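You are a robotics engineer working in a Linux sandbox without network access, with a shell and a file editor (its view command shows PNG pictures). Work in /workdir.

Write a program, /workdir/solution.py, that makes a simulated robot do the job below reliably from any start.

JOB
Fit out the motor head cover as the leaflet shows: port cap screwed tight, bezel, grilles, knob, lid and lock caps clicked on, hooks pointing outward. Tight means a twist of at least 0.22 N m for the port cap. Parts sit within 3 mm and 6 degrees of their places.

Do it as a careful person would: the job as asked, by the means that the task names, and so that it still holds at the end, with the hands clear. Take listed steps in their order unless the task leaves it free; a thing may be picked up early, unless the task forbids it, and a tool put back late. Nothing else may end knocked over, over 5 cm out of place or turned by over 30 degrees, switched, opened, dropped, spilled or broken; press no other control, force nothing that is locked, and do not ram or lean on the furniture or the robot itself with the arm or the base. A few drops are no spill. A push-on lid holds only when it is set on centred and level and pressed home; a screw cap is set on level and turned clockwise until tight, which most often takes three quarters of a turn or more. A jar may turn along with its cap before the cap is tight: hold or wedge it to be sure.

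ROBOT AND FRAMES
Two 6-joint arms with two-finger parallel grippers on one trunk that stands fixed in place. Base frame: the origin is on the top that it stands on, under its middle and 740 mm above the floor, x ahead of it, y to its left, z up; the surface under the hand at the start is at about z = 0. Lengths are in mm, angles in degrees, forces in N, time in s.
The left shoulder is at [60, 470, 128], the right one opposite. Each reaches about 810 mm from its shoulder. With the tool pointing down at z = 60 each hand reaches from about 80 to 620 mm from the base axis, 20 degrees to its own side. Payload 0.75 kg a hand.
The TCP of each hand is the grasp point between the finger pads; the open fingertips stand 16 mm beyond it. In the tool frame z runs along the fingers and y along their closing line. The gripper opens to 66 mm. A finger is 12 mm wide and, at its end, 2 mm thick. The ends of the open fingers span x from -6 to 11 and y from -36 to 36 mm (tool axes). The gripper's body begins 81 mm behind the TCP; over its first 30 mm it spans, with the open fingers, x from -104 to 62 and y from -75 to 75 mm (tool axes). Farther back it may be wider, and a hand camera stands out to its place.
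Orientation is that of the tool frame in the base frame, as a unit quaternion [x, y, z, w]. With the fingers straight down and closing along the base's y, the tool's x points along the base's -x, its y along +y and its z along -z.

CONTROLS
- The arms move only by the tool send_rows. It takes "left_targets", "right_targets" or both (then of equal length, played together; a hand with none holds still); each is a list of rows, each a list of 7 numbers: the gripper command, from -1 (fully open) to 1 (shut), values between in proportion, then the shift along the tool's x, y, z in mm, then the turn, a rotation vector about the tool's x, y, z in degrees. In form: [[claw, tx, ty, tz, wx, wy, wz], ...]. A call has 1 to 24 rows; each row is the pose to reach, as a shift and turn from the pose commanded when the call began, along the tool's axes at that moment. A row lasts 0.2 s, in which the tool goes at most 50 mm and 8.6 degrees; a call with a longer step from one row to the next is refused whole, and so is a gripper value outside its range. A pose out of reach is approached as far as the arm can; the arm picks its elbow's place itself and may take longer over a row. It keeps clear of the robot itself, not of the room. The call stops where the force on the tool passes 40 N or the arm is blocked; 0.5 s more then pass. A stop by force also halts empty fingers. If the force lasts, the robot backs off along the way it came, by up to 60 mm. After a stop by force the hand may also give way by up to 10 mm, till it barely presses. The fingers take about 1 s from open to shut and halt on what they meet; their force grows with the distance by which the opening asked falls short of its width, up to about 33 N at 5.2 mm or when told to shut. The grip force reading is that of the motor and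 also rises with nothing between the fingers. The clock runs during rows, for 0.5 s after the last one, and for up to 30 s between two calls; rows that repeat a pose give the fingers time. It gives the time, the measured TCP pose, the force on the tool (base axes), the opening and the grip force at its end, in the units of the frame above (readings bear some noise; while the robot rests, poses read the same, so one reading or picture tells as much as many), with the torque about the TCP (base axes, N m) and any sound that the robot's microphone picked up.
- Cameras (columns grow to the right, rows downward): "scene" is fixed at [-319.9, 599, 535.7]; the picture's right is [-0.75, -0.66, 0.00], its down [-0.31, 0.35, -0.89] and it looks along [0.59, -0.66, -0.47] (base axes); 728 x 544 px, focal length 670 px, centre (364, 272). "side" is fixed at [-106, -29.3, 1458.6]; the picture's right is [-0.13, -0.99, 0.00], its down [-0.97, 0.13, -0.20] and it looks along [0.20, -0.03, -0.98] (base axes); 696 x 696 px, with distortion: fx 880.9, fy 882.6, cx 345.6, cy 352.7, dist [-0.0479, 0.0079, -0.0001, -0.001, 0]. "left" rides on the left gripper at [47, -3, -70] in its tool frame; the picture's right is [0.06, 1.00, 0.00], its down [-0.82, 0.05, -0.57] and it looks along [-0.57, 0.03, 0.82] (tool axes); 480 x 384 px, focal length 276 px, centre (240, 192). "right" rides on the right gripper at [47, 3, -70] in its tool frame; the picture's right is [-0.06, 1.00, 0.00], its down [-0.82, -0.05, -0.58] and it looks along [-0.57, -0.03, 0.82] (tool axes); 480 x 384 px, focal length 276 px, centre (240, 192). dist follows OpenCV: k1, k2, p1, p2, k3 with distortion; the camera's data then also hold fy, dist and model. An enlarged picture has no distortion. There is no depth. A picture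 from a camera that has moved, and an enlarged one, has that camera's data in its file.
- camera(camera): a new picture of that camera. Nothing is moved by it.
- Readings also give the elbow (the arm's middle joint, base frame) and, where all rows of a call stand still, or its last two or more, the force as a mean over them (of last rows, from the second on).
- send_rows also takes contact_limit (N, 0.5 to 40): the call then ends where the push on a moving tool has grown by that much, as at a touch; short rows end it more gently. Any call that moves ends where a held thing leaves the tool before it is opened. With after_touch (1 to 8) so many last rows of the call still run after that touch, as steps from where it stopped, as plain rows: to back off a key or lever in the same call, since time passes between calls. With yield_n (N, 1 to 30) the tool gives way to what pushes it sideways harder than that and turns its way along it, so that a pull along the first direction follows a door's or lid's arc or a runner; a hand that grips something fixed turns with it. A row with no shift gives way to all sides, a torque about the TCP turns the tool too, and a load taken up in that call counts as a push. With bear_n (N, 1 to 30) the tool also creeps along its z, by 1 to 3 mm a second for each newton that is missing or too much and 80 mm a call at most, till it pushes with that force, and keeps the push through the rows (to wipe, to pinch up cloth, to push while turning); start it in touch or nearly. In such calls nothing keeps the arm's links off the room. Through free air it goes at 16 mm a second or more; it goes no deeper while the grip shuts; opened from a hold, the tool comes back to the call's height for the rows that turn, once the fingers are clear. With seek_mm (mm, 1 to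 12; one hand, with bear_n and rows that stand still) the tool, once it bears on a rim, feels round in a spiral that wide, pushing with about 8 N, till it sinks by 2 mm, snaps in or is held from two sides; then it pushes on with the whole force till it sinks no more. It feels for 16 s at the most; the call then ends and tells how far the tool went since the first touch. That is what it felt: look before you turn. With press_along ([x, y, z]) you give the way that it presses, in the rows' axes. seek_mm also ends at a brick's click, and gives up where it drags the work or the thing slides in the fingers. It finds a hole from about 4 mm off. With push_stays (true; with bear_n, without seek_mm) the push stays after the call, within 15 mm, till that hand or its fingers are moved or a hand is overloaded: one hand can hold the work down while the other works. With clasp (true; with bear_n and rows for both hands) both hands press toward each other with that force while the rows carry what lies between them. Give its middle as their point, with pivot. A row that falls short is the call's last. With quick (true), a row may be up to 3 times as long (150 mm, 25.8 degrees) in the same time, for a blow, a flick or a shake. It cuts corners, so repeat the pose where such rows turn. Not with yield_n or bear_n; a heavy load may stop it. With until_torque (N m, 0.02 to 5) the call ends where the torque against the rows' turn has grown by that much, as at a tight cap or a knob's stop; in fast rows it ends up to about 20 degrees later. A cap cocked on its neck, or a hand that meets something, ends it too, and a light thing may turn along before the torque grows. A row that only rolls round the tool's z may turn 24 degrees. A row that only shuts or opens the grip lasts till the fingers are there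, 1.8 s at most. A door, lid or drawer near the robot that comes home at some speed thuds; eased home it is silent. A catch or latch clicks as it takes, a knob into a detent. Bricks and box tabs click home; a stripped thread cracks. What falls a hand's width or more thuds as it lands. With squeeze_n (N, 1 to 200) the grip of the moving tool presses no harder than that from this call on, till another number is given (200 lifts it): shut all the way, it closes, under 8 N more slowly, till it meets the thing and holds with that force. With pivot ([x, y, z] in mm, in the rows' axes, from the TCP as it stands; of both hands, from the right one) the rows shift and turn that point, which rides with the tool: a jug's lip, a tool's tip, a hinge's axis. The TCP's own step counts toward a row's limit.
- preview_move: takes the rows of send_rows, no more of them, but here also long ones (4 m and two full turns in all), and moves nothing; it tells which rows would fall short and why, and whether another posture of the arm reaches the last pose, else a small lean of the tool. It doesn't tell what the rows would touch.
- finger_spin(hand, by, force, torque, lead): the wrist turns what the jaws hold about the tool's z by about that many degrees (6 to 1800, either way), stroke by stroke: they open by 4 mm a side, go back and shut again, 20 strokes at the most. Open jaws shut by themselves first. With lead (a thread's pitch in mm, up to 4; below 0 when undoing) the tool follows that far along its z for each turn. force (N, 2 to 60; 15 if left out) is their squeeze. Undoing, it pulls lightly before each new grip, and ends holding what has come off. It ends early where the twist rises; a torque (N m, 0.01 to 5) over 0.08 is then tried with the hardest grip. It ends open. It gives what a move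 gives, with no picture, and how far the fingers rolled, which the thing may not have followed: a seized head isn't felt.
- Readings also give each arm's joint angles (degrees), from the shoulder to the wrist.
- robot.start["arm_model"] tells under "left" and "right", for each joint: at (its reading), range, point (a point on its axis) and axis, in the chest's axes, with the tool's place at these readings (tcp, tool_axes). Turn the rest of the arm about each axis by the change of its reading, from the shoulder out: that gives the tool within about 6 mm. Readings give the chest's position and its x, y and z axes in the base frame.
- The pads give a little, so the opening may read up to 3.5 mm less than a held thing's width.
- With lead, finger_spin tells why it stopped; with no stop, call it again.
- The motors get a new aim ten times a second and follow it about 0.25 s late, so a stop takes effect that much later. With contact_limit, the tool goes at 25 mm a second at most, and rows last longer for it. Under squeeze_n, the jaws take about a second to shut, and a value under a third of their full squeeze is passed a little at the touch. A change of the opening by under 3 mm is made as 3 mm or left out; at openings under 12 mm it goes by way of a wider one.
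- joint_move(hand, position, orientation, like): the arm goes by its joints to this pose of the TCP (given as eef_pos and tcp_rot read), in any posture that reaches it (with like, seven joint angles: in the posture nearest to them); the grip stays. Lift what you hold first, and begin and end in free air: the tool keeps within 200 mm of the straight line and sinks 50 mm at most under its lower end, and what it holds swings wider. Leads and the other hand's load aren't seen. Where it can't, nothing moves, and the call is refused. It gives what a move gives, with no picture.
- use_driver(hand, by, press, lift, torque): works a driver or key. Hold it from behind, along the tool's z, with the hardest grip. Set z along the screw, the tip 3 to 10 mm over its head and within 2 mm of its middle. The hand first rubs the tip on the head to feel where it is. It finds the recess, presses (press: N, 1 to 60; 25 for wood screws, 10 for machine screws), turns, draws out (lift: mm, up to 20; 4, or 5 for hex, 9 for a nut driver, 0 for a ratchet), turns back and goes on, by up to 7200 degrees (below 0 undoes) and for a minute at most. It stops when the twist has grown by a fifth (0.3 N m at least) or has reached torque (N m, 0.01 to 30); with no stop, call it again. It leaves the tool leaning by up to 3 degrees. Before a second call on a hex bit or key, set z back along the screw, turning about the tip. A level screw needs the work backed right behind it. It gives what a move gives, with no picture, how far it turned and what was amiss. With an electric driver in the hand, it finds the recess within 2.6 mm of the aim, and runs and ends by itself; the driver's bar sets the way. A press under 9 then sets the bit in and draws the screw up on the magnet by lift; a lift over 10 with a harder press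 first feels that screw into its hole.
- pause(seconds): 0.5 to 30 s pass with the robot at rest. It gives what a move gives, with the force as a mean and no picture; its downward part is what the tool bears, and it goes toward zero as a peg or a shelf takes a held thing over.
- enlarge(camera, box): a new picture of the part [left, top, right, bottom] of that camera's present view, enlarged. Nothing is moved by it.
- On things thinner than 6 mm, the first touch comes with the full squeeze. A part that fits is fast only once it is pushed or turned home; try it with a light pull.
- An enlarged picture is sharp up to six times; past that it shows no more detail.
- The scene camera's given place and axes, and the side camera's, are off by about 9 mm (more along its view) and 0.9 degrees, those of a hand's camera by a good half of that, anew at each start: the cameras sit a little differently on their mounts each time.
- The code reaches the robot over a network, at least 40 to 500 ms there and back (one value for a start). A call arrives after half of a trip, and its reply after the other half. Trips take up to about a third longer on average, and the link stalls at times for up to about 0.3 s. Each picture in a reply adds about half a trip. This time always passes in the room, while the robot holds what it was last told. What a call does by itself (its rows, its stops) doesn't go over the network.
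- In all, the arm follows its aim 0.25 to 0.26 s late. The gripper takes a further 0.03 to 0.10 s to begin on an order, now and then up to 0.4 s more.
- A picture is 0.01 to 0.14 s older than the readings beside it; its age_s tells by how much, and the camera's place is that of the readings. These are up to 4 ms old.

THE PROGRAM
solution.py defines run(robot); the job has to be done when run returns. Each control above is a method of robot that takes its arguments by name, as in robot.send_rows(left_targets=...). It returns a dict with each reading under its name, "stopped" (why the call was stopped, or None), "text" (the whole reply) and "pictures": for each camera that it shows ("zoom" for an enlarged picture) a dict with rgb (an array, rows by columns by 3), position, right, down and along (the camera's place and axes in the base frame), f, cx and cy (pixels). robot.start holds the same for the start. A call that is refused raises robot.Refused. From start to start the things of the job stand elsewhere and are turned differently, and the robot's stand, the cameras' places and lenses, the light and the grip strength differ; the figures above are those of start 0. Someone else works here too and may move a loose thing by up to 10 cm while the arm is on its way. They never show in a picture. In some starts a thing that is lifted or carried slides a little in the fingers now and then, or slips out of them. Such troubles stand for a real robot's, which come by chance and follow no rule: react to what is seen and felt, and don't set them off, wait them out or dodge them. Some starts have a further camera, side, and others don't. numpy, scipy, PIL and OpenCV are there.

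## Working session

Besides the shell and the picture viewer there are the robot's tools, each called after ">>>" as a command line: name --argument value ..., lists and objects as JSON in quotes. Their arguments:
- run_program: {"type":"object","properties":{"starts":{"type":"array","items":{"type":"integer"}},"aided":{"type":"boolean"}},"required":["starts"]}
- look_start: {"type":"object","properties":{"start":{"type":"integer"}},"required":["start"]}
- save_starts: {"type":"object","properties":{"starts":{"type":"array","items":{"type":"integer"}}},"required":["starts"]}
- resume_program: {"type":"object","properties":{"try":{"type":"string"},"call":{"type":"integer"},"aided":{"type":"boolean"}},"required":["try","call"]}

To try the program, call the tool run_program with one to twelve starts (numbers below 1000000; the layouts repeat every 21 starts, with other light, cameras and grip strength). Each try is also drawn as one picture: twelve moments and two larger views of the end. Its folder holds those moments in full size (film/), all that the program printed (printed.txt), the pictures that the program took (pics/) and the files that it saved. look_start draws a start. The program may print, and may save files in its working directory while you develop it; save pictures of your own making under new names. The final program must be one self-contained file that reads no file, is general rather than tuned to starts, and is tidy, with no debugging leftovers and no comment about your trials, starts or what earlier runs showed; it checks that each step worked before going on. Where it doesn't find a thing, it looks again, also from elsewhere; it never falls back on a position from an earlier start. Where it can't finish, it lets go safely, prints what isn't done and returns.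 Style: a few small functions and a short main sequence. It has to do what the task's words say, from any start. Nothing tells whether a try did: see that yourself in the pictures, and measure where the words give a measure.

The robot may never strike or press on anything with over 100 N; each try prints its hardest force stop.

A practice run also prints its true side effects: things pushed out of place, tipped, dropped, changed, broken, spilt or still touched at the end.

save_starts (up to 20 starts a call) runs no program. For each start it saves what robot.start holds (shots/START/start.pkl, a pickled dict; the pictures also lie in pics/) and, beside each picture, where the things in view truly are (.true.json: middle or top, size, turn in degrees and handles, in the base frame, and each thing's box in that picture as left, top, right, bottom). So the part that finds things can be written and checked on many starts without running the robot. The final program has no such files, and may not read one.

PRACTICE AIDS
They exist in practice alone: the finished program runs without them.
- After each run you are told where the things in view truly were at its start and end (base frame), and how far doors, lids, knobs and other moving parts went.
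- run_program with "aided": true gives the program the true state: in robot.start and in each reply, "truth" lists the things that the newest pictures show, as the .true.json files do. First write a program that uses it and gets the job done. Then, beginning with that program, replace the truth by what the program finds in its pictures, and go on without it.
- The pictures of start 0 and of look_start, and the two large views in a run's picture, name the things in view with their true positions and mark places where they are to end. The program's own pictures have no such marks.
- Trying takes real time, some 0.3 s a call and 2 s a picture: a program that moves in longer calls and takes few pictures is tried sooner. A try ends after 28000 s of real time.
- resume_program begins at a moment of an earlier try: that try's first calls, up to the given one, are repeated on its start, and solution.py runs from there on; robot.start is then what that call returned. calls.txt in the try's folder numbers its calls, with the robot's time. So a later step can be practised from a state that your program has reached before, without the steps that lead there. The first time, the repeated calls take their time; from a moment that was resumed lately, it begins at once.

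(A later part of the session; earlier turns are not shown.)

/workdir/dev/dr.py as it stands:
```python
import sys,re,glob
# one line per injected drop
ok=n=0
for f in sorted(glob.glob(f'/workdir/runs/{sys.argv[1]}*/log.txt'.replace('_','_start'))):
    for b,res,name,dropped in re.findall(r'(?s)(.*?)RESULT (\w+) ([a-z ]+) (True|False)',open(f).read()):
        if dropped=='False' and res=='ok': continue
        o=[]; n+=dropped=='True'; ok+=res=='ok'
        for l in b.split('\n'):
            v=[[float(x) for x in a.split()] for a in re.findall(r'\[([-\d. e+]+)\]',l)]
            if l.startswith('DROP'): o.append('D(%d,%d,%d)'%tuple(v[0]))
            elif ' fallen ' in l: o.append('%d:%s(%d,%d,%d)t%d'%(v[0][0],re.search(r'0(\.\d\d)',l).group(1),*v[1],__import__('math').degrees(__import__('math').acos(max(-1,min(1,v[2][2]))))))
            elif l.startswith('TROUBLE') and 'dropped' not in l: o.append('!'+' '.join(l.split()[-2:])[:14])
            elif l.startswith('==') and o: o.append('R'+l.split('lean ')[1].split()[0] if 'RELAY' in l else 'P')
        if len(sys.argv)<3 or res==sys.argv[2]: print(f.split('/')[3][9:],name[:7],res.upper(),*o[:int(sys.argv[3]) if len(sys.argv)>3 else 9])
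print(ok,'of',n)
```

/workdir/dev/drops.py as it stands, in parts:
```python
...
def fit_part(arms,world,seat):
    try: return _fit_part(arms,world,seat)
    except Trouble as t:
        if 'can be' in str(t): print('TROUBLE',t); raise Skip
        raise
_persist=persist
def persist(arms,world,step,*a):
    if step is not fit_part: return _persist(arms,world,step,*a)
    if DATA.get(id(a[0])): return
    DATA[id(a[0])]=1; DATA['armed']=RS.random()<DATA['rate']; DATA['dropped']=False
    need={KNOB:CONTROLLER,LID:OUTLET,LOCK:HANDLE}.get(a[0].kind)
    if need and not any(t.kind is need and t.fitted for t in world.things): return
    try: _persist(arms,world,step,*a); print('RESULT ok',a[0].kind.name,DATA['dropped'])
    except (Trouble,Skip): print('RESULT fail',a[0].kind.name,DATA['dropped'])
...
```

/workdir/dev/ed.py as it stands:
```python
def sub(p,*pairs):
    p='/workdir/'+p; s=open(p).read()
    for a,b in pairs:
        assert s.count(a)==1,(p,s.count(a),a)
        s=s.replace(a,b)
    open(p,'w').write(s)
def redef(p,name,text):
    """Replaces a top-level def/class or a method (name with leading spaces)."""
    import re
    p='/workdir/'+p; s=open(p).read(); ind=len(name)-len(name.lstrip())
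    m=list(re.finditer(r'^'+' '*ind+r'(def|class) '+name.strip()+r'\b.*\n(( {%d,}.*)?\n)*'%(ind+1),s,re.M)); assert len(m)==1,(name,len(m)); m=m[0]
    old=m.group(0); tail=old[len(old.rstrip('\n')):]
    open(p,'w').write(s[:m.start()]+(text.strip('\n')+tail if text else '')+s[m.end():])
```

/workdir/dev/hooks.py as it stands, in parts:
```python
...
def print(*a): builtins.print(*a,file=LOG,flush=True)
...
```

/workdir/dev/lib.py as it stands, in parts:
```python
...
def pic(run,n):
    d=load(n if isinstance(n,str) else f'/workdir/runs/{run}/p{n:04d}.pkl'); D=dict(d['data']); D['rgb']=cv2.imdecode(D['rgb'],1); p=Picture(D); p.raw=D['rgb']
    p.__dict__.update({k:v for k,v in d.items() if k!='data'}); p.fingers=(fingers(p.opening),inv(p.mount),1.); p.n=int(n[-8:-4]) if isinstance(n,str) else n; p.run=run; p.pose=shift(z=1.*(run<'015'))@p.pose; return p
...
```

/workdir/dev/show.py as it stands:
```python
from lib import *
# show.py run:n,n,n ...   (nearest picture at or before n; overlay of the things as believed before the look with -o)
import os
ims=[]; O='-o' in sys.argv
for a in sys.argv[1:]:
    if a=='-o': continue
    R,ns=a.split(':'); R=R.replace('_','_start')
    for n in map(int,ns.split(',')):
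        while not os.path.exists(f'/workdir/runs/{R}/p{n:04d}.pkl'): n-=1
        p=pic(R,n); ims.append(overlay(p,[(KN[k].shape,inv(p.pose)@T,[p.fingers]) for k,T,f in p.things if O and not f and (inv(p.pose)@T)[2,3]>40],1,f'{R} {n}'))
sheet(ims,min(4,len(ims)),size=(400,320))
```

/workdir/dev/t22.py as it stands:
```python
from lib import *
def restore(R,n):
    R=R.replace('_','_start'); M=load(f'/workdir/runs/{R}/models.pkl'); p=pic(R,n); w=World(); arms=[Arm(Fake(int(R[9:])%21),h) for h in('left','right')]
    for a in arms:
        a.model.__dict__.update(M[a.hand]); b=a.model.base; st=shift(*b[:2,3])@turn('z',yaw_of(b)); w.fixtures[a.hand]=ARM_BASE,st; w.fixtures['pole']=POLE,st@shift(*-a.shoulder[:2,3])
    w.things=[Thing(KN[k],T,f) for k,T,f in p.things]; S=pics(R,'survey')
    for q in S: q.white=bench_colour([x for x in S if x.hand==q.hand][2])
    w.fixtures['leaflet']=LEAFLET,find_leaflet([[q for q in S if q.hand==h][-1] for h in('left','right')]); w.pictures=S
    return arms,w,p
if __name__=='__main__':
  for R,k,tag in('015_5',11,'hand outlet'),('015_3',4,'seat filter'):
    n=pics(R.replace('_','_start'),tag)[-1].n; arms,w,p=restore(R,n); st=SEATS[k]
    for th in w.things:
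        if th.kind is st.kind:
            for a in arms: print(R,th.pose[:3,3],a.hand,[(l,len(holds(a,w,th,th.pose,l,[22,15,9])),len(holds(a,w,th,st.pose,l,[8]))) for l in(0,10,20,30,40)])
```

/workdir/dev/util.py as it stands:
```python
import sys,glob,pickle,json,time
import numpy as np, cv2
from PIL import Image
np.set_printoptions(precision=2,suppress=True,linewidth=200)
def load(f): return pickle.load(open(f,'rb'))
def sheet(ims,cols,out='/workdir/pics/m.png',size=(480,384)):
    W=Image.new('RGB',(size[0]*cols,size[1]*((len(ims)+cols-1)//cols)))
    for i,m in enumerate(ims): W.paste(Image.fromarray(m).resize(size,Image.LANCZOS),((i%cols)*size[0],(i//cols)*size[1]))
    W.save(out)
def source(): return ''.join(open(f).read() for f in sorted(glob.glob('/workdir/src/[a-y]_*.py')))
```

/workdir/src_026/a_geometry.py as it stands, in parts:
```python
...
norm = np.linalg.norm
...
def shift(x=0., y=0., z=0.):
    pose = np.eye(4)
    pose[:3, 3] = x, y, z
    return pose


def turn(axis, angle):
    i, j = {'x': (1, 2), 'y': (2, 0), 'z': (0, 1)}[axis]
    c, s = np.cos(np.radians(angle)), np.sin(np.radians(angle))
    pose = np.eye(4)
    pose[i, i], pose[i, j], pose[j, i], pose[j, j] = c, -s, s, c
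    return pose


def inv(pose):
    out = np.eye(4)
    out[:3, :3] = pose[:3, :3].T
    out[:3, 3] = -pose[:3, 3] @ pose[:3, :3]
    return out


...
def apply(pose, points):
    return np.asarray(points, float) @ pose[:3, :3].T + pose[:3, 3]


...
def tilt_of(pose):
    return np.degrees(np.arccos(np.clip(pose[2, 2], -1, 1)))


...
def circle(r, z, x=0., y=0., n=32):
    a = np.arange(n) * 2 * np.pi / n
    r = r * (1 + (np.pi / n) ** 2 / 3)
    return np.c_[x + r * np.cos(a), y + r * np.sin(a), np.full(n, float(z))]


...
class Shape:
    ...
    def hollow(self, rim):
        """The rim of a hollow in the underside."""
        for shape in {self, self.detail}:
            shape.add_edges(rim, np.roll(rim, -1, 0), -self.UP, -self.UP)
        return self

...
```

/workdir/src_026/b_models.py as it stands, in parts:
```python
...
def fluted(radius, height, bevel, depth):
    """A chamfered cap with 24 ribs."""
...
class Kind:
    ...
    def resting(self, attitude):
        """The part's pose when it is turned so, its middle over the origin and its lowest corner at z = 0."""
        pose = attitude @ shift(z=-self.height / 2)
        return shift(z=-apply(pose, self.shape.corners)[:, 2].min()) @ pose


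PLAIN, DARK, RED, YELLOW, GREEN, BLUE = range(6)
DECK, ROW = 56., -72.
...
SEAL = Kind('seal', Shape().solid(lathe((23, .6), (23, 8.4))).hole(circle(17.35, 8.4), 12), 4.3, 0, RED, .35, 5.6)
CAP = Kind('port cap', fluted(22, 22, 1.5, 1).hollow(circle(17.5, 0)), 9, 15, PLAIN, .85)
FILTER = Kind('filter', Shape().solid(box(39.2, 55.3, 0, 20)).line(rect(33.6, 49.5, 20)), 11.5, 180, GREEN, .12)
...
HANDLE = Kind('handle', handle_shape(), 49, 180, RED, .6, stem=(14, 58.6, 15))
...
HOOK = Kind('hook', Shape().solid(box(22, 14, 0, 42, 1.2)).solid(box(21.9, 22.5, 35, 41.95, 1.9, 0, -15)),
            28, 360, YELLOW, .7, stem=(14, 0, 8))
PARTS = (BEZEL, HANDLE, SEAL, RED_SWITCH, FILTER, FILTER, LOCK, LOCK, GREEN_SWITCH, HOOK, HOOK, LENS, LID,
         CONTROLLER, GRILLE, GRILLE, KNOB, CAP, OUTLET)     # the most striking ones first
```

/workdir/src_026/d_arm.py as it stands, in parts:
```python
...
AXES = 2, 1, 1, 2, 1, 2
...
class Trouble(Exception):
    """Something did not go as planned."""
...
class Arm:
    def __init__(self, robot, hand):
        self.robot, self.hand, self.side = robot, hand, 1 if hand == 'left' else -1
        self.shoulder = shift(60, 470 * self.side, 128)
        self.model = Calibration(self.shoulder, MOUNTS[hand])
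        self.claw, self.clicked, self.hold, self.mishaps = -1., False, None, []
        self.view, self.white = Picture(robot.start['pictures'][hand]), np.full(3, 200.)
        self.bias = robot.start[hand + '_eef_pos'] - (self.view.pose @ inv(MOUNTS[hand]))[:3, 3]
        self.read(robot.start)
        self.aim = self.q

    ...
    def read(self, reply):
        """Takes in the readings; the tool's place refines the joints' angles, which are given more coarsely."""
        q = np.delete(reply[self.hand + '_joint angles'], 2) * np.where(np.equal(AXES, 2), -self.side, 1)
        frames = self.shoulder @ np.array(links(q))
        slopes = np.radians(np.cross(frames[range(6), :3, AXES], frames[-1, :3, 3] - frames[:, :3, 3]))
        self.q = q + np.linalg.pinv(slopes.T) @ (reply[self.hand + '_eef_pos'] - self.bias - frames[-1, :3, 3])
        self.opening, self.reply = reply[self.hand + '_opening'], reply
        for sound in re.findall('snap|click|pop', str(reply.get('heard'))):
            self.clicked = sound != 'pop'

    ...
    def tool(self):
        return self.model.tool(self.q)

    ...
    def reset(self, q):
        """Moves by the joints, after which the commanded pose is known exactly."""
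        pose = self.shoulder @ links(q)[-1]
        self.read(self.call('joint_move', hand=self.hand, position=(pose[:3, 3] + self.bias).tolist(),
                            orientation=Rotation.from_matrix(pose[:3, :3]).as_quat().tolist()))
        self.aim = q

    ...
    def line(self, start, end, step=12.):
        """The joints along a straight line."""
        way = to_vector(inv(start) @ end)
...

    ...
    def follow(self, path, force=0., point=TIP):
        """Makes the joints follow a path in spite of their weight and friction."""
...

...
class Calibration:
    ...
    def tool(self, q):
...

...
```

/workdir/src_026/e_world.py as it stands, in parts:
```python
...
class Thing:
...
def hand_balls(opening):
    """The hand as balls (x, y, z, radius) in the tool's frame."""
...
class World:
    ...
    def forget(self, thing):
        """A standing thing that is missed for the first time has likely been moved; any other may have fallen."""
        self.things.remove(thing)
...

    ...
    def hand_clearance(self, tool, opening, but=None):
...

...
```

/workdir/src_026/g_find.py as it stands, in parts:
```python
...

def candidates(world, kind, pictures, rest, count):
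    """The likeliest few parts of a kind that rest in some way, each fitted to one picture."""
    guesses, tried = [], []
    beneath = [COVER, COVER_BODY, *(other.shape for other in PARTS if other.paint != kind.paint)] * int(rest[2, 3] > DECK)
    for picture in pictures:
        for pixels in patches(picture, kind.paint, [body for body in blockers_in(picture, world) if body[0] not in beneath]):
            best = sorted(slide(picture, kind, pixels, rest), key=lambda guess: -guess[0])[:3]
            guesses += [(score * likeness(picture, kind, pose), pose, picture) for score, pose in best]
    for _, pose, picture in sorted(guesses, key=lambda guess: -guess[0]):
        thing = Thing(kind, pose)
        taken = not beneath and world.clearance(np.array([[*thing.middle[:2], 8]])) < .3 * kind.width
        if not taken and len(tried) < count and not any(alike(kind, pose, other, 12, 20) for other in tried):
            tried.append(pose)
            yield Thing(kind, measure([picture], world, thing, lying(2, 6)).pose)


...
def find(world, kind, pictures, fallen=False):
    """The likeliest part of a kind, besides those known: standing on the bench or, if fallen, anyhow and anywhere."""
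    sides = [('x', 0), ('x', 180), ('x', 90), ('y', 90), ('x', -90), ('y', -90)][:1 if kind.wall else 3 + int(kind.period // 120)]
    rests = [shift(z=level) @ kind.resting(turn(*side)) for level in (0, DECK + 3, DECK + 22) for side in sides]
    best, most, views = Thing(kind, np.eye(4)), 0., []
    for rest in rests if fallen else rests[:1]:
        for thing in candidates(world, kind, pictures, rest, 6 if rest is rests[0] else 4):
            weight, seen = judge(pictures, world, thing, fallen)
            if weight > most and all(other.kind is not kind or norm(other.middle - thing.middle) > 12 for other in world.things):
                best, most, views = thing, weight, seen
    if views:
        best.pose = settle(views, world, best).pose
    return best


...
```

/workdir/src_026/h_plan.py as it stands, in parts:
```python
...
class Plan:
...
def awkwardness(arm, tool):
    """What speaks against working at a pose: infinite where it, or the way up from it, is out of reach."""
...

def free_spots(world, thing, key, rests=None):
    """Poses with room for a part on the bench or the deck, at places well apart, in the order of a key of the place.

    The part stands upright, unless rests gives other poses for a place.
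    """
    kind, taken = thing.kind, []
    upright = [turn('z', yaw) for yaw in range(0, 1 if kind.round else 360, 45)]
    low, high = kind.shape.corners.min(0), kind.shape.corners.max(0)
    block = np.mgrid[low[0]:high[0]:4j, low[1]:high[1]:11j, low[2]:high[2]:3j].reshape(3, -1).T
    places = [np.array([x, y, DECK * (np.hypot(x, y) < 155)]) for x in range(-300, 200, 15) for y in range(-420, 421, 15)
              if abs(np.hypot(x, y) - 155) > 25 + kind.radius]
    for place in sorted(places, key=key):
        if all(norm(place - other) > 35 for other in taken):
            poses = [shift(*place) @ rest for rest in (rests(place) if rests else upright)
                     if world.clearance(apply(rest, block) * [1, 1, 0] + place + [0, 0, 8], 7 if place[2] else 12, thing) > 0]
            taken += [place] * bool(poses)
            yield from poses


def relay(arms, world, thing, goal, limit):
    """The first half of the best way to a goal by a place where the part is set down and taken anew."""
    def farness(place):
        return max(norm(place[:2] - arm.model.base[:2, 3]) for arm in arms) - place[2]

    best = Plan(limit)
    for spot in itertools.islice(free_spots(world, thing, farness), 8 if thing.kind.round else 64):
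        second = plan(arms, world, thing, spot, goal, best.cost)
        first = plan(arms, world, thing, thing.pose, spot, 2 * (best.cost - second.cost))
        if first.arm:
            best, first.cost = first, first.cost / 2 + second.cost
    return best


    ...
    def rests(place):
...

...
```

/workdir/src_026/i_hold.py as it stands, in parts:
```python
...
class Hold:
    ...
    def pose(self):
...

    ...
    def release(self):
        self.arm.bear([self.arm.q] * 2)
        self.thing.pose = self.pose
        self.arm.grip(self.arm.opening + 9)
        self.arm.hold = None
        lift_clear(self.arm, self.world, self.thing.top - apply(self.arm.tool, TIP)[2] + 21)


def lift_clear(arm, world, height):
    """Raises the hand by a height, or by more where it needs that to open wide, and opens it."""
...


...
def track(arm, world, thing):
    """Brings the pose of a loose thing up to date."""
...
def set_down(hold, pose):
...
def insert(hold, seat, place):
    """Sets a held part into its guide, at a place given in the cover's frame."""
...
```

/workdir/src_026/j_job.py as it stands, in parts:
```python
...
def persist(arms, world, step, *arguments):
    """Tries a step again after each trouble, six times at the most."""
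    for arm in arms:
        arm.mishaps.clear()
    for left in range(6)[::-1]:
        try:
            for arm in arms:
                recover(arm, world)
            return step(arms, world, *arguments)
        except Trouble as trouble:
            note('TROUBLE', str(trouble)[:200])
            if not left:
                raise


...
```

```bash
cd /workdir/runs && grep -n -m1 -A32 "\[748\]" 026_start12/log.txt | grep -v "fits" | cut -c1-210; grep -n -m1 -B28 "no grille can be" 026_start18/log.txt | grep -v "stir\|fits" | cut -c1-130
```

```text
401:   [748] fallen outlet 0.36 [-226.4  173.4   17.1] [-1.    0.   -0.02]
402-== outlet left lean 52 open 51 cost inf RELAY 33 1392
403-  [749] SHORT ["left hand out of reach, approached as far as the arm can: row 19 (row 19: the arm would meet the robot's body; short by 3.0 mm and 9.0 degrees)"]
404-TROUBLE a move fell short
405-== outlet right lean 52 open 51 cost inf RELAY 48 1407
406-  [756] SHORT ["right hand out of reach, approached as far as the arm can: row 7 (row 7: the arm would meet the robot's body; short by 23.0 mm and 5.0 degrees)"]
407-TROUBLE a move fell short
408-== outlet left lean 90 open 58 cost inf RELAY 29 1418
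409-   [761] track 0.38/0.36 [-0.33 -0.2  -0.22 -0.44 -0.25 -0.02] z 17.7
410-   [763] near 0.57 [ 0.06  0.02 -0.14  0.23 -0.49 -0.03] z 17.6
411-    down [ 0.08 -1.54  0.77] [ 0.38 -0.28  0.23]
412-    opening 34.8 36.0
414-   [767] held [0.24 1.36 0.26 0.25 0.11 0.23]
416-   [769] held [-0.03 -0.04  0.02 -0.07  0.01 -0.09]
417-== outlet left lean 52 open 51 cost inf RELAY 35 1445
418-   [777] track 0.36/0.36 [-0.29  0.63  0.86  0.19  0.07 -0.02] z 18.3
419-   [779] near 0.59 [ 0.31 -0.49 -0.16 -0.27  0.01 -0.1 ] z 18.0
420-    down [-1.   -1.64  0.91] [0.78 0.54 0.57]
421-    opening 34.9 36.0
423-   [783] held [-0.03  1.58  0.01  0.01  0.25  0.31]
425-   [785] held [ 0.   -0.    0.02  0.04 -0.07 -0.02]
426-== outlet right lean 10 open 58 cost 23  1467
427-  [795] SHORT ["right hand out of reach, approached as far as the arm can: row 2 (row 2: the arm would meet the robot's body; short by 5.0 mm and 0.0 degrees)"]
428-TROUBLE a move fell short
429-== outlet left lean 15 open 58 cost 43 RELAY 13 1494
430-  [797] SHORT ['right hand out of reach, approached as far as the arm can: row 14 (row 14: joint 4, 6 at its end (1 is at the shoulder); short by 13.0 mm and 1.0 degrees)']
431-TROUBLE a move fell short
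432-== outlet left lean 15 open 58 cost 43 RELAY 13 1543
433-  [799] SHORT ['right hand out of reach, approached as far as the arm can: row 4 (row 4: joint 4, 6 at its end (1 is at the shoulder); short by 40.0 mm and 4.0 degrees)']
209-    down [0.7  0.27 0.86] [-0.22 -0.05  0.08]
210-    opening 49.1 49.8
212-   [460] held [-0.87  0.1  -0.06 -0.12  0.11  0.17]
214-   [462] held [-0.03 -0.04  0.01 -0.03  0.2  -0.02]
215-== grille left lean 5 open 66 cost 5  1141
216-   [471] track 0.75/0.64 [-0.06  1.6  -0.53  0.   -0.01 -0.17] z -0.5
217-   [473] near 0.66 [-0.04 -0.21 -0.61 -0.15 -0.01  0.01] z -1.1
218-    down [ 0.31 -1.81  2.42] [-0.44 -0.08  0.04]
219-    down [-0.34  1.37 -2.9 ] [-0.73 -1.22  0.1 ]
220-    opening 49.1 49.8
222-   [478] held [ 0.44 -0.41  0.35 -0.06 -0.1   0.08]
224-   [480] held [ 0.02 -0.01  0.1   0.   -0.04  0.01]
225-   [481] cover 0.32 n=218 [ 0.43  2.09 -0.29] [-0.04  1.91 -0.33]
226-    poise [-0.23  0.63  0.54 -0.44 -0.32  0.14]
229-    press 6 [-0.94  0.18 -0.09] [2.5, -3.9, 12.1]
230-    press 6 [-0.59 -0.06 -0.09] [0.9, -2.0, 11.7]
231-    press 12 [-0.59  0.05 -0.09] [-0.1, 0.4, 16.4]
232-  [488] send_rows {'heard': 'snap'}
233-    press 17 [-0.49  0.27 -0.99] [0.4, -1.4, 20.4]
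235-   [493] SEAT grille True [-0.74 -0.28  0.13 -0.15 -0.22  0.17]
236-RESULT ok grille True
237:TROUBLE no grille can be reached
```

```bash
cd /workdir/dev && export PYTHONPATH=.:$PYTHONPATH && python3 - <<'EOF'
from ed import *
sub('src/d_arm.py',
("""                            orientation=Rotation.from_matrix(pose[:3, :3]).as_quat().tolist()))
""","""                            orientation=Rotation.from_matrix(pose[:3, :3]).as_quat().tolist(),
                            like=np.insert(q * self.signs, 2, 0).tolist()))
"""),
(" * np.where(np.equal(AXES, 2), -self.side, 1)\n"," * self.signs\n"),
("        self.shoulder = shift(60, 470 * self.side, 128)\n","        self.shoulder, self.signs = shift(60, 470 * self.side, 128), np.where(np.equal(AXES, 2), -self.side, 1)\n"))
sub('src/i_hold.py',("""        self.arm.hold = None
""","""        self.arm.hold = None
        if tilt_of(self.arm.tool) < 134:
            self.arm.follow(self.arm.line(self.arm.tool, self.arm.tool @ shift(z=-40), 6))
"""))
EOF
grep -A8 "DROP seal" ../runs/026_start17/log.txt | cut -c1-120; python3 show.py 026_14:156,160 026_17:109,111,113,115 026_16:716,718 026_18:1363,1365,1367
```

```text
DROP seal 10 23 [ -35.14 -226.56  102.01]
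TROUBLE dropped
   [115] fallen seal 0.00 [0.  0.  4.2] [0. 0. 1.]
   found seal 0.00 [0. 0. 0.]
   found seal 0.00 [0. 0. 0.]
TROUBLE no seal can be found
RESULT fail seal True
== port cap right lean 0 open 65 cost 54 RELAY 10 368
   [199] track 0.53/0.49 [-0.4  -0.28  0.33  0.09 -0.04  6.95] z -0.1
```

View /workdir/pics/m.png

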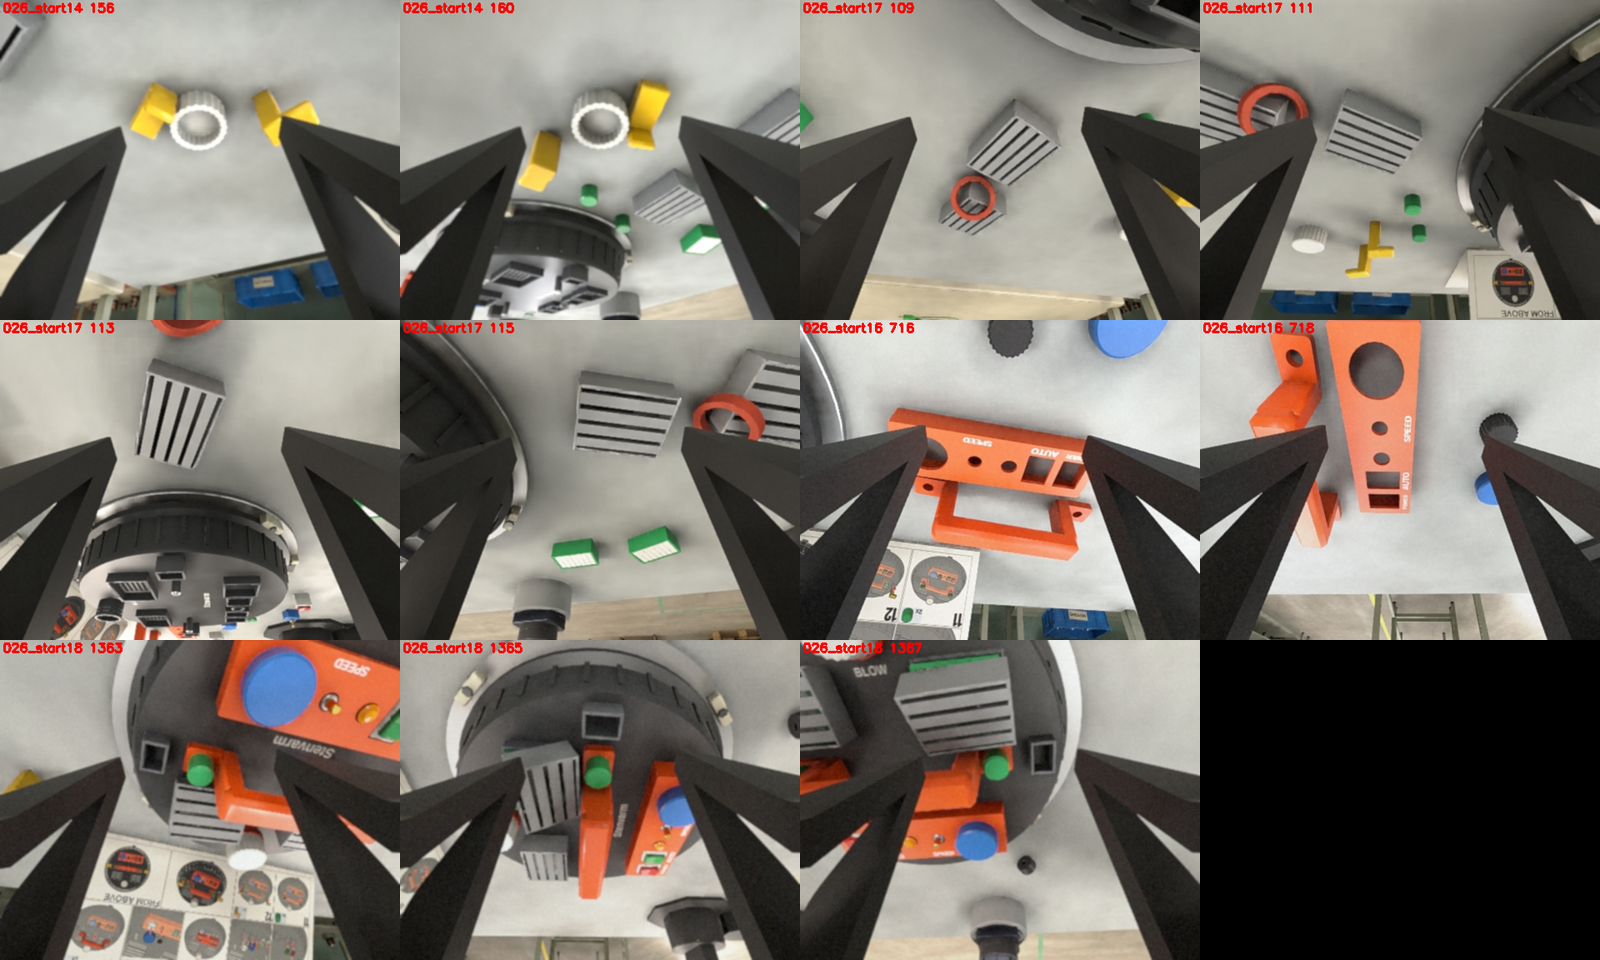

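```bash
cd /workdir/dev && export PYTHONPATH=.:$PYTHONPATH && python3 - <<'EOF'
from ed import *
sub('src/g_find.py',
("def candidates(world, kind, pictures, rest, count):","def candidates(world, kind, pictures, level, side):"),
('''    """The likeliest few parts of a kind that rest in some way, each fitted to one picture."""
    guesses, tried = [], []
''','''    """The likeliest few parts of a kind that rest at some level on some side, each fitted to one picture."""
    rest, guesses, tried = shift(z=level) @ kind.resting(turn(*side)), [], []
    count = 4 if level or side[1] else 6
'''),
(" * int(rest[2, 3] > DECK)\n"," * (level > 0)\n"),
("    rests = [shift(z=level) @ kind.resting(turn(*side)) for level in (0, DECK + 3, DECK + 22) for side in sides]\n",
 "    rests = list(itertools.product((0, 22, DECK + 3, DECK + 22), sides))\n"),
("candidates(world, kind, pictures, rest, 6 if rest is rests[0] else 4)","candidates(world, kind, pictures, *rest)"))
EOF
cat > t30.py <<'EOF'
from t22 import *
# candidates of one look_at: t30.py run:lastpicture:kind
for a in sys.argv[1:]:
    R,n,name=a.split(':'); n=int(n); arms,w,p=restore(R,n); k=[x for x in PARTS if name in x.name][0]; RR=R.replace('_','_start')
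    P=[pic(RR,m) for m in range(n-6,n+1) if os.path.exists(f'/workdir/runs/{RR}/p{m:04d}.pkl')]
    for q in P: q.white=[x for x in w.pictures if x.hand==q.hand][0].white
    out=[]; _j=judge
    def judge(*a):
        r=_j(*a); t=a[2]; out.append((r[0],t.score,*t.middle,tilt_of(t.pose))); return r
    t0=time.time(); find(w,k,P,True); judge=_j; print(a,len(P),'%.0fs'%(time.time()-t0))
    seen=[]
    for o in sorted(out,reverse=True):
        if len(seen)<4 and all(abs(np.array(o[2:])-s).max()>5 for s in seen): seen.append(o[2:]); print('  %.2f %.2f (%.0f %.0f %.0f) t%.0f'%o)
EOF
grep -q "^import.*os" util.py || sed -i '1i import os' t30.py; python3 t30.py "026_14:160:port" 026_17:115:seal
```

```text
026_14:160:port 4 8s
026_17:115:seal 4 1s
```

```bash
cd /workdir/dev && export PYTHONPATH=.:$PYTHONPATH && sed -i 's/t0=time.time(); find(w,k,P,True); judge=_j;/t0=time.time(); find.__globals__["judge"]=judge; find(w,k,P,True); judge=_j;/' t30.py && python3 t30.py "026_14:160:port" 026_17:115:seal 025_1:236:port 025_4:183:port 025_9:160:port
```

```text
026_14:160:port 4 8s
  1.68 0.36 (102 -285 12) t2
  1.49 0.32 (102 -285 10) t180
  0.76 0.17 (105 -287 22) t77
  0.66 0.24 (-12 -379 12) t168
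026_17:115:seal 4 1s
  2.15 0.56 (-36 -320 19) t45
  0.00 0.02 (-7 -305 -3) t37
025_1:236:port 4 8s
  1.73 0.37 (156 -359 12) t0
  1.67 0.37 (156 -359 10) t180
  0.57 0.13 (156 -359 28) t83
  0.55 0.13 (152 -359 33) t97
025_4:183:port 4 9s
  2.06 0.45 (61 -227 10) t180
  2.01 0.42 (61 -227 12) t0
  0.74 0.26 (-98 -15 79) t164
  0.73 0.24 (-57 8 92) t171
025_9:160:port 4 10s
  2.17 0.47 (184 -102 10) t180
  1.94 0.41 (184 -102 13) t0
  0.88 0.19 (184 -96 22) t8
  0.87 0.18 (182 -108 19) t5
```

```bash
cd /workdir/dev && export PYTHONPATH=.:$PYTHONPATH && grep -H "fallen port cap" ../runs/02[56]_start*/log.txt | sed 's/..\/runs\///; s/\/log.txt://; s/start//' | cut -c1-100; cat > /tmp/c2.py <<'EOF'
import os
from t22 import *
for a in sys.argv[1:]:
    R,n=a.split(':'); n=int(n); arms,w,p=restore(R,n); RR=R.replace('_','_start')
    P=[pic(RR,m) for m in range(n-6,n+1) if os.path.exists(f'/workdir/runs/{RR}/p{m:04d}.pkl')]
    for q in P: q.white=[x for x in w.pictures if x.hand==q.hand][0].white
    t=find(w,CAP,P,True); o=[]
    for side,rs in((0,()),(180,(17.5,)),(180,(17,)),(180,(16.5,)),(180,(16,)),(180,(16.7,16.7))):
        s=fluted(22,22,1.5,1)
        for r in rs: s.hollow(circle(r,0))
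        k=Kind('port cap',s,9,15,PLAIN,.85); th=Thing(k,shift(*t.middle-[0,0,11])@k.resting(turn('x',side))); o.append('%.2f'%judge(P,w,th,True)[0])
    print(a,*o,flush=True)
EOF
python3 /tmp/c2.py 026_14:160 025_1:236 025_4:183 025_9:160
```

```text
025_1   [227] fallen port cap 0.40 [ 155.87 -359.27    8.53] [ 0.02 -0.03 -1.  ]
025_1   [236] fallen port cap 0.43 [ 155.34 -358.52    9.86] [-0.03 -0.02 -1.  ]
025_1   [249] fallen port cap 0.36 [ 155.8  -359.07    8.53] [ 0.01 -0.07 -1.  ]
025_1   [258] fallen port cap 0.44 [ 155.51 -358.8     9.74] [-0.02 -0.01 -1.  ]
025_1   [273] fallen port cap 0.37 [ 155.89 -359.04    8.56] [ 0.02 -0.06 -1.  ]
025_1   [282] fallen port cap 0.44 [ 155.49 -358.79   10.12] [-0.01 -0.01 -1.  ]
025_1   [294] fallen port cap 0.38 [ 155.99 -359.09    8.36] [ 0.02 -0.06 -1.  ]
025_1   [303] fallen port cap 0.46 [ 155.63 -359.19    9.95] [-0.01  0.02 -1.  ]
025_1   [316] fallen port cap 0.38 [ 156.   -359.28    8.64] [ 0.02 -0.04 -1.  ]
025_1   [325] fallen port cap 0.41 [ 155.13 -358.42   10.  ] [-0.04 -0.01 -1.  ]
025_10   [155] fallen port cap 0.29 [ 166.47 -397.2    10.36] [ 0.   -0.01  1.  ]
025_10   [164] fallen port cap 0.39 [ 166.24 -397.25   10.1 ] [0. 0. 1.]
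025_3   [169] fallen port cap 0.38 [ -15.12 -396.76   10.52] [0.01 0.01 1.  ]
025_4   [174] fallen port cap 0.39 [  61.68 -227.36    9.75] [-0.01  0.   -1.  ]
025_4   [183] fallen port cap 0.51 [  60.88 -226.93   10.07] [-0.01 -0.01 -1.  ]
025_4   [198] fallen port cap 0.40 [  62.26 -228.06    9.  ] [-0.01  0.   -1.  ]
025_4   [207] fallen port cap 0.47 [  60.88 -226.87    9.98] [-0.01 -0.01 -1.  ]
025_4   [220] fallen port cap 0.37 [  61.95 -227.71    9.61] [-0. -0. -1.]
025_4   [229] fallen port cap 0.52 [  60.99 -226.99   10.07] [-0.01 -0.01 -1.  ]
025_4   [244] fallen port cap 0.37 [  62.06 -227.81    9.09] [-0.02  0.01 -1.  ]
025_4   [253] fallen port cap 0.57 [  61.06 -227.25    9.93] [-0.  0. -1.]
025_4   [267] fallen port cap 0.34 [  62.05 -227.87    9.55] [-0.01 -0.   -1.  ]
025_4   [276] fallen port cap 0.52 [  60.71 -227.12   10.  ] [-0.01 -0.   -1.  ]
025_7   [148] fallen port cap 0.39 [ 171.78 -313.67    9.91] [ 0.01 -0.03  1.  ]
025_7   [157] fallen port cap 0.40 [ 171.51 -313.29    9.76] [ 0.01 -0.01  1.  ]
025_9   [151] fallen port cap 0.44 [ 184.26 -102.92    9.84] [-0.01  0.   -1.  ]
025_9   [160] fallen port cap 0.46 [ 184.17 -102.32   10.44] [-0.01 -0.01 -1.  ]
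025_9   [175] fallen port cap 0.44 [ 184.17 -102.63    9.83] [-0.01 -0.   -1.  ]
025_9   [184] fallen port cap 0.52 [ 184.57 -102.53   10.38] [ 0.01  0.   -1.  ]
025_9   [199] fallen port cap 0.49 [ 184.21 -102.19   10.46] [-0.   -0.01 -1.  ]
025_9   [208] fallen port cap 0.47 [ 184.23 -102.28   10.45] [-0.  0. -1.]
025_9   [223] fallen port cap 0.45 [ 184.25 -102.92    9.83] [-0.01 -0.   -1.  ]
025_9   [232] fallen port cap 0.46 [ 184.39 -102.5    10.64] [ 0.01  0.01 -1.  ]
025_9   [263] fallen port cap 0.22 [114.4   94.53  85.5 ] [ 0.1   0.52 -0.85]
025_9   [263] fallen port cap 0.00 [ 0.  0. 11.] [0. 0. 1.]
025_9   [313] fallen port cap 0.46 [-208.64    1.28    9.86] [ 0.02  0.   -1.  ]
026_11   [153] fallen port cap 0.39 [  54.16 -418.44   10.13] [-0. -0. -1.]
026_11   [162] fallen port cap 0.36 [  54.02 -418.25   10.18] [ 0. -0. -1.]
026_12   [182] fallen port cap 0.39 [ 109.8  -339.03   10.25] [-0. -0.  1.]
026_12   [191] fallen port cap 0.44 [ 109.7  -338.99   10.3 ] [0.01 0.01 1.  ]
026_14   [151] fallen port cap 0.32 [ 102.51 -285.2    12.12] [-0.01  0.04  1.  ]
026_14   [160] fallen port cap 0.36 [ 102.23 -285.25   11.81] [0.02 0.04 1.  ]
026_19   [175] fallen port cap 0.45 [ 190.04 -318.36   10.38] [-0.  0. -1.]
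026_20   [172] fallen port cap 0.37 [-219.75    1.98   10.65] [-0.02 -0.03  1.  ]
026_14:160 1.67 1.49 1.70 1.98 2.02 2.25
025_1:236 1.73 1.64 2.07 2.28 2.06 2.56
025_4:183 2.00 2.06 2.52 2.59 2.33 2.88
025_9:160 1.90 2.17 2.73 2.71 2.24 3.07
```

```bash
cd /workdir/dev && export PYTHONPATH=.:$PYTHONPATH && sed -i 's/hollow(circle(17.5, 0))/hollow(circle(16.5, 0))/' ../src/b_models.py && python3 /tmp/c2.py 025_10:164 025_3:169 025_7:157 026_12:191 026_20:172 026_11:162; python3 dr.py 026 ok 12 | awk '{$3="";print}' | sed 's/[0-9]*:\.[0-9]*([-0-9,]*)//g' | grep '!' | cut -c1-170
```

```text
025_10:164 1.79 1.37 1.39 1.39 1.41 1.13
025_3:169 1.82 1.40 1.41 1.43 1.43 1.15
025_7:157 1.84 1.56 1.58 1.59 1.60 1.28
026_12:191 2.06 1.43 1.45 1.46 1.47 1.19
026_20:172 1.77 1.37 1.38 1.39 1.40 1.13
026_11:162 1.64 1.67 1.97 2.07 1.91 2.38
11 filter  !fell short R20 D(-65,-156,99) t0 t0 P
13 seal  !it was P D(74,-354,48) t34 P !it was t37 R5 P
14 lens  D(-69,102,120) t161 t180 t0 t180 R142 !the lens R142 !fell short R142 R90 R52
14 knob  D(-90,259,65) t180 t180 R142 R90 !it was t90 R95 !it was t90 R90 R52
14 hook  !has moved R0 D(-64,85,105) t91 t91 R15 !it was t88 R52 R0 P
16 seal  !fell short P !fell short P D(-215,-283,61) t0 P !fell short R20 P
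16 grille  D(35,-134,94) t180 t180 R142 !it was t180 t180 R142 R52 P
16 hook  D(71,12,107) t0 t0 P !not seated P
17 grille  !has moved P !has moved P D(0,-307,103) t0 t0 P
17 bezel  !it was P !it was t0 P D(37,174,95) t0 t0 P !it was t0 P
17 knob  !it was P !it was t0 P D(128,179,90) t0 P
```

```bash
cd /workdir/runs && for s in 11 16 14; do grep -B3 "SHORT" 026_start$s/log.txt | grep "==\|SHORT\|track" | cut -c1-220 | head -12; done; grep -c SHORT 023_start*/log.txt | tr '\n' ' '
```

```text
== filter right lean 20 open 48 cost 54 RELAY 30 629
  [323] SHORT ["right hand out of reach, approached as far as the arm can: row 18 (row 18: the arm would meet the robot's body; short by 8.0 mm and 4.0 degrees)"]
== seal right lean 20 open 28 cost 34  219
   [97] track 0.74/0.65 [-0.11  0.29 -0.21 -0.05  0.02 -0.55] z -1.4
  [98] SHORT ["right hand out of reach, approached as far as the arm can: row 4 (row 4: the arm would meet the robot's body; short by 5.0 mm and 0.0 degrees)"]
== seal right lean 10 open 28 cost 47  248
   [103] track 0.74/0.65 [ 0.09  0.26 -0.15 -0.05 -0.12  0.  ] z -1.5
  [104] SHORT ["right hand out of reach, approached as far as the arm can: row 2 (row 2: the arm would meet the robot's body; short by 10.0 mm and 1.0 degrees)"]
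== seal right lean 15 open 28 cost 54  293
   [129] track 0.69/0.64 [-0.04 -0.09 -0.26 -0.22  0.03  0.77] z -1.6
  [130] SHORT ["right hand out of reach, approached as far as the arm can: row 3 (row 3: the arm would meet the robot's body; short by 10.0 mm and 1.0 degrees)"]
== lens left lean 142 open 27 cost inf RELAY 27 1337
  [719] SHORT ["left hand out of reach, approached as far as the arm can: row 18 (row 18: the arm would meet the robot's body; short by 1.0 mm and 4.0 degrees)"]
023_start42/log.txt:0 023_start43/log.txt:0 023_start45/log.txt:0 023_start48/log.txt:0 023_start49/log.txt:0 023_start50/log.txt:0 023_start51/log.txt:0 023_start52/log.txt:0 023_start53/log.txt:1 023_start54/log.txt:0 023_start57/log.txt:0 023_start59/log.txt:0 
```

```bash
cd /workdir/dev && export PYTHONPATH=.:$PYTHONPATH && cat > /tmp/c3.py <<'EOF'
from lib import *
import re
rows=[]
for f in sorted(glob.glob('/workdir/runs/02[2356]_start*/log.txt')):
    R=f.split('/')[3]; L=open(f).read(); M=load(f'/workdir/runs/{R}/models.pkl')
    for m in re.finditer(r'== ([a-z ]+) (left|right) lean (\d+).*\n +\[(\d+)\] track.*\n(.*)',L):
        d=load(f'/workdir/runs/{R}/p{int(m.group(4)):04d}.pkl'); tool=inv(M[d['hand']]['base'])@d['pose']@inv(d['mount']); r=norm(tool[:2,3]); bad='SHORT' in m.group(5)
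        if r<185 or bad:
            B=hand_balls(30)[:12]; P=apply(shift(z=-40)@tool,B[:,:3]); g=norm(P[:,:2],axis=1)-B[:,3]; k=g.argmin()
            rows.append((g.min(),f"{R[:3]}_{R[9:]} {m.group(1)[:5]} {'BAD' if bad else 'ok '} r{r:.0f} lean {m.group(3)} q {d['q'].round().astype(int)} gap {g.min():.0f} ball {k} z {P[k,2]+128:.0f}"))
for _,r in sorted(rows): print(r)
EOF
python3 /tmp/c3.py
```

```text
026_16 seal ok  r140 lean 20 q [ 82 -17 145  -5  73  -7] gap 105 ball 11 z 118
026_16 seal BAD r154 lean 15 q [ 77 -22 147 -13  67 142] gap 105 ball 8 z 150
026_14 filte ok  r141 lean 20 q [ 15 -19 143   6  74  12] gap 106 ball 11 z 133
026_11 filte ok  r140 lean 20 q [ 37 -19 144   6  73  11] gap 107 ball 11 z 129
023_53 filte ok  r141 lean 20 q [ 37 -19 144   6  73  11] gap 108 ball 11 z 131
026_19 filte ok  r145 lean 20 q [ 36 -19 142   4  73  11] gap 110 ball 11 z 132
026_16 seal BAD r156 lean 10 q [ 63 -24 148   5  65  35] gap 115 ball 0 z 130
026_16 seal ok  r150 lean 20 q [ 68 -15 143   3  72  12] gap 115 ball 11 z 118
022_16 seal ok  r152 lean 20 q [ 65 -15 143   4  72  16] gap 119 ball 11 z 119
026_12 contr ok  r176 lean 0 q [-57 -30 145  -1  62  37] gap 119 ball 11 z 134
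025_7 outle ok  r176 lean 0 q [-71 -29 145   1  65  40] gap 121 ball 0 z 154
025_6 filte ok  r175 lean 10 q [ 52 -20 142  -1  68 -11] gap 123 ball 11 z 128
022_4 lid ok  r167 lean 10 q [-25 -23 145   2  66  32] gap 123 ball 11 z 123
023_42 filte ok  r174 lean 10 q [ 67 -20 142  -7  65 -14] gap 123 ball 11 z 129
025_0 filte ok  r175 lean 10 q [ 66 -20 142  -6  65 -14] gap 123 ball 11 z 128
022_2 filte ok  r159 lean 20 q [ 71 -16 140   6  74   9] gap 124 ball 11 z 132
026_18 seal ok  r155 lean 20 q [ 49 -16 144  10  68  30] gap 124 ball 11 z 116
025_2 filte ok  r160 lean 20 q [ 70 -15 140   6  74   8] gap 124 ball 11 z 130
023_42 seal ok  r170 lean 10 q [-26 -21 145   3  62  30] gap 125 ball 11 z 118
022_2 seal ok  r167 lean 10 q [107 -21 146   8  63  29] gap 125 ball 11 z 115
022_16 seal BAD r158 lean 20 q [ 53 -18 144  11  70  32] gap 126 ball 0 z 127
022_14 filte ok  r172 lean 10 q [ 74 -23 143  -6  65 -37] gap 126 ball 4 z 143
025_2 seal ok  r168 lean 10 q [107 -21 146   8  63  30] gap 126 ball 11 z 115
026_20 green ok  r171 lean 10 q [-75 -23 142  10  67  27] gap 127 ball 11 z 134
026_14 filte ok  r173 lean 10 q [ 74 -23 143  -6  65 -36] gap 127 ball 4 z 145
025_0 seal ok  r170 lean 10 q [-27 -21 145   4  61  32] gap 127 ball 11 z 118
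026_18 contr ok  r163 lean 20 q [-73 -16 138   6  79  10] gap 128 ball 11 z 143
026_16 seal BAD r158 lean 20 q [ 57 -16 143   9  71  27] gap 128 ball 11 z 119
025_2 filte ok  r171 lean 10 q [ 89 -22 143   7  67  28] gap 128 ball 11 z 128
023_50 seal ok  r173 lean 10 q [ 16 -20 144   7  61  34] gap 128 ball 11 z 116
026_13 seal ok  r174 lean 10 q [ 12 -21 145  10  65  32] gap 128 ball 11 z 117
025_8 seal ok  r173 lean 10 q [ 15 -20 144   7  61  34] gap 129 ball 11 z 114
025_10 seal ok  r171 lean 10 q [ 69 -21 145   4  62  34] gap 129 ball 11 z 117
023_52 seal ok  r171 lean 10 q [ 67 -21 145   4  62  36] gap 130 ball 0 z 130
026_13 seal ok  r167 lean 20 q [-17 -13 141  10  72  16] gap 131 ball 11 z 120
023_53 seal ok  r178 lean 10 q [-17 -19 143   4  62  20] gap 131 ball 11 z 115
023_48 seal ok  r182 lean 10 q [  2 -18 142   5  64  17] gap 132 ball 11 z 117
025_6 seal ok  r182 lean 10 q [  2 -18 142   5  64  19] gap 132 ball 11 z 116
026_12 contr ok  r177 lean 10 q [-63 -22 141   4  68  31] gap 132 ball 11 z 140
023_54 lid ok  r178 lean 10 q [-34 -20 143   4  64  30] gap 132 ball 11 z 123
022_3 seal ok  r182 lean 10 q [ 51 -17 142   1  63  16] gap 132 ball 11 z 115
023_57 seal ok  r164 lean 20 q [ 55 -16 143   9  68  32] gap 133 ball 0 z 126
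023_42 filte ok  r167 lean 20 q [108 -14 139 -10  72 -16] gap 133 ball 11 z 131
023_45 seal ok  r181 lean 10 q [ 51 -18 142   2  63  20] gap 133 ball 11 z 116
026_20 lid ok  r170 lean 20 q [-30 -12 138   4  71  -3] gap 133 ball 11 z 124
025_0 filte ok  r167 lean 20 q [107 -14 139 -10  72 -17] gap 133 ball 11 z 131
022_2 grill ok  r168 lean 20 q [ 43 -18 141 -11  73 -35] gap 134 ball 4 z 142
025_3 seal ok  r183 lean 10 q [ 50 -17 142   1  63  19] gap 134 ball 11 z 113
023_54 contr ok  r180 lean 10 q [-63 -22 140   4  68  30] gap 134 ball 11 z 140
025_4 lid ok  r171 lean 20 q [-20 -13 138  -2  74   6] gap 134 ball 11 z 128
025_2 grill ok  r169 lean 20 q [ 43 -17 141 -12  72 -35] gap 135 ball 4 z 141
026_15 seal ok  r165 lean 20 q [ 58 -14 143   8  68  27] gap 135 ball 11 z 116
026_20 seal ok  r181 lean 10 q [ 44 -18 143   7  64  24] gap 135 ball 11 z 116
026_11 seal ok  r180 lean 10 q [-20 -19 144   6  61  31] gap 136 ball 0 z 130
025_7 outle ok  r180 lean 10 q [-78 -22 140   7  71  32] gap 137 ball 11 z 139
025_9 seal ok  r183 lean 10 q [-13 -18 143  -2  63  24] gap 138 ball 11 z 114
023_43 outle ok  r175 lean 20 q [-80 -14 136   1  76   3] gap 138 ball 11 z 145
025_1 outle ok  r175 lean 20 q [-80 -13 136   2  76   3] gap 138 ball 11 z 143
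023_51 seal ok  r183 lean 10 q [-13 -18 143  -2  64  25] gap 138 ball 11 z 116
023_48 filte ok  r176 lean 20 q [ 53 -12 137  -2  75  -9] gap 140 ball 11 z 133
025_9 filte ok  r176 lean 20 q [ 77 -12 137  -5  75   0] gap 140 ball 11 z 130
023_51 filte ok  r176 lean 20 q [ 77 -12 137  -5  75  -1] gap 141 ball 11 z 131
023_49 outle ok  r183 lean 20 q [-82 -14 136  10  77  25] gap 151 ball 11 z 141
025_6 filte ok  r179 lean 142 q [ 55   3 128  -4  87  -5] gap 173 ball 11 z 129
025_2 lens BAD r365 lean 15 q [-67  -1 122  -5  44  14] gap 274 ball 6 z 234
```

```bash
cd /workdir/dev && export PYTHONPATH=.:$PYTHONPATH && python3 - <<'EOF'
from ed import *
redef('src/j_job.py','recover','''
def put_aside(hold):
    """Sets a held part down at the nearest free place, upright if it is held so."""
    arm, world, thing, here = hold.arm, hold.world, hold.thing, hold.pose[:3, 3]
    rest = thing.kind.resting(shift(*-here) @ hold.pose if tilt_of(hold.pose) > 45 else np.eye(4))
    for spot in free_spots(world, thing, lambda place: norm(place - here) + 3 * place[2],
                           lambda place: [turn('z', yaw) @ rest for yaw in range(0, 360, 45)]):
        if awkwardness(arm, spot @ hold.grasp) < 25 and world.hand_clearance(spot @ hold.grasp, 66, thing) > 5:
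            return set_down(hold, spot)
    raise Trouble(f'there is no place for the {thing.kind.name}')


def recover(arm, world):
    """Sets down what the hand still holds, and gets it clear."""
    hold = arm.hold
    if hold and arm.opening > 2:
        put_aside(hold)
    elif hold:
        arm.hold, hold.thing.pose = None, hold.pose
        world.forget(hold.thing)
        lift_clear(arm, world, 60)
    if world.hand_clearance(arm.tool, 66) < 15:
        lift_clear(arm, world, 25)
''')
sub('src/j_job.py',("six times at the most","eight times at the most"),("    for left in range(6)[::-1]:","    for left in range(8)[::-1]:"))
sub('src/h_plan.py',('''def free_spots(world, thing, key, rests=None):
    """Poses with room for a part on the bench or the deck, at places well apart, in the order of a key of the place.

    The part stands upright, unless rests gives other poses for a place.
    """
''','''def free_spots(world, thing, key, rests):
    """Poses with room for a part on the bench or the deck; key ranks a place, rests gives the attitudes to try there."""
'''),
("    upright = [turn('z', yaw) for yaw in range(0, 1 if kind.round else 360, 45)]\n",""),
("(rests(place) if rests else upright)","rests(place)"),
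("""    best = Plan(limit)
    for spot in itertools.islice(free_spots(world, thing, farness), 8 if thing.kind.round else 64):
""","""    best, upright = Plan(limit), [turn('z', yaw) for yaw in range(0, 1 if thing.kind.round else 360, 45)]
    for spot in itertools.islice(free_spots(world, thing, farness, lambda place: upright), 8 * len(upright)):
"""))
sub('dev/drops.py',("RS.random()<DATA['rate']","RS.random()<(.9 if a[0].kind in(HOOK,HANDLE) else .3)"),
("        if 'can be' in str(t): print('TROUBLE',t); raise Skip\n","        DATA['cb',id(seat)]=DATA.get(('cb',id(seat)),0)+('be reached' in str(t))+2*('be found' in str(t))\n        if DATA['cb',id(seat)]>1: print('TROUBLE',t); raise Skip\n"))
EOF
timeout 400 python3 t24.py 023_42 023_53 023_57 2>&1 | cut -c1-200; cd ..; rm -rf src_027; cp -r src src_027; python3 dev/build.py hooks full drops
```

```text
023_42 gri:R0/30 red:R10/32 out:L0/3>R0/3 lid:L25/29 12s
023_53 fil:R20/30>R0/4 out:L25/33 lid:L25/32 han:L20/26 28s
023_57 sea:R20/31 out:L20/25 han:L20/24 loc:R0/10>L10/10 hoo:R20/25 18s
```

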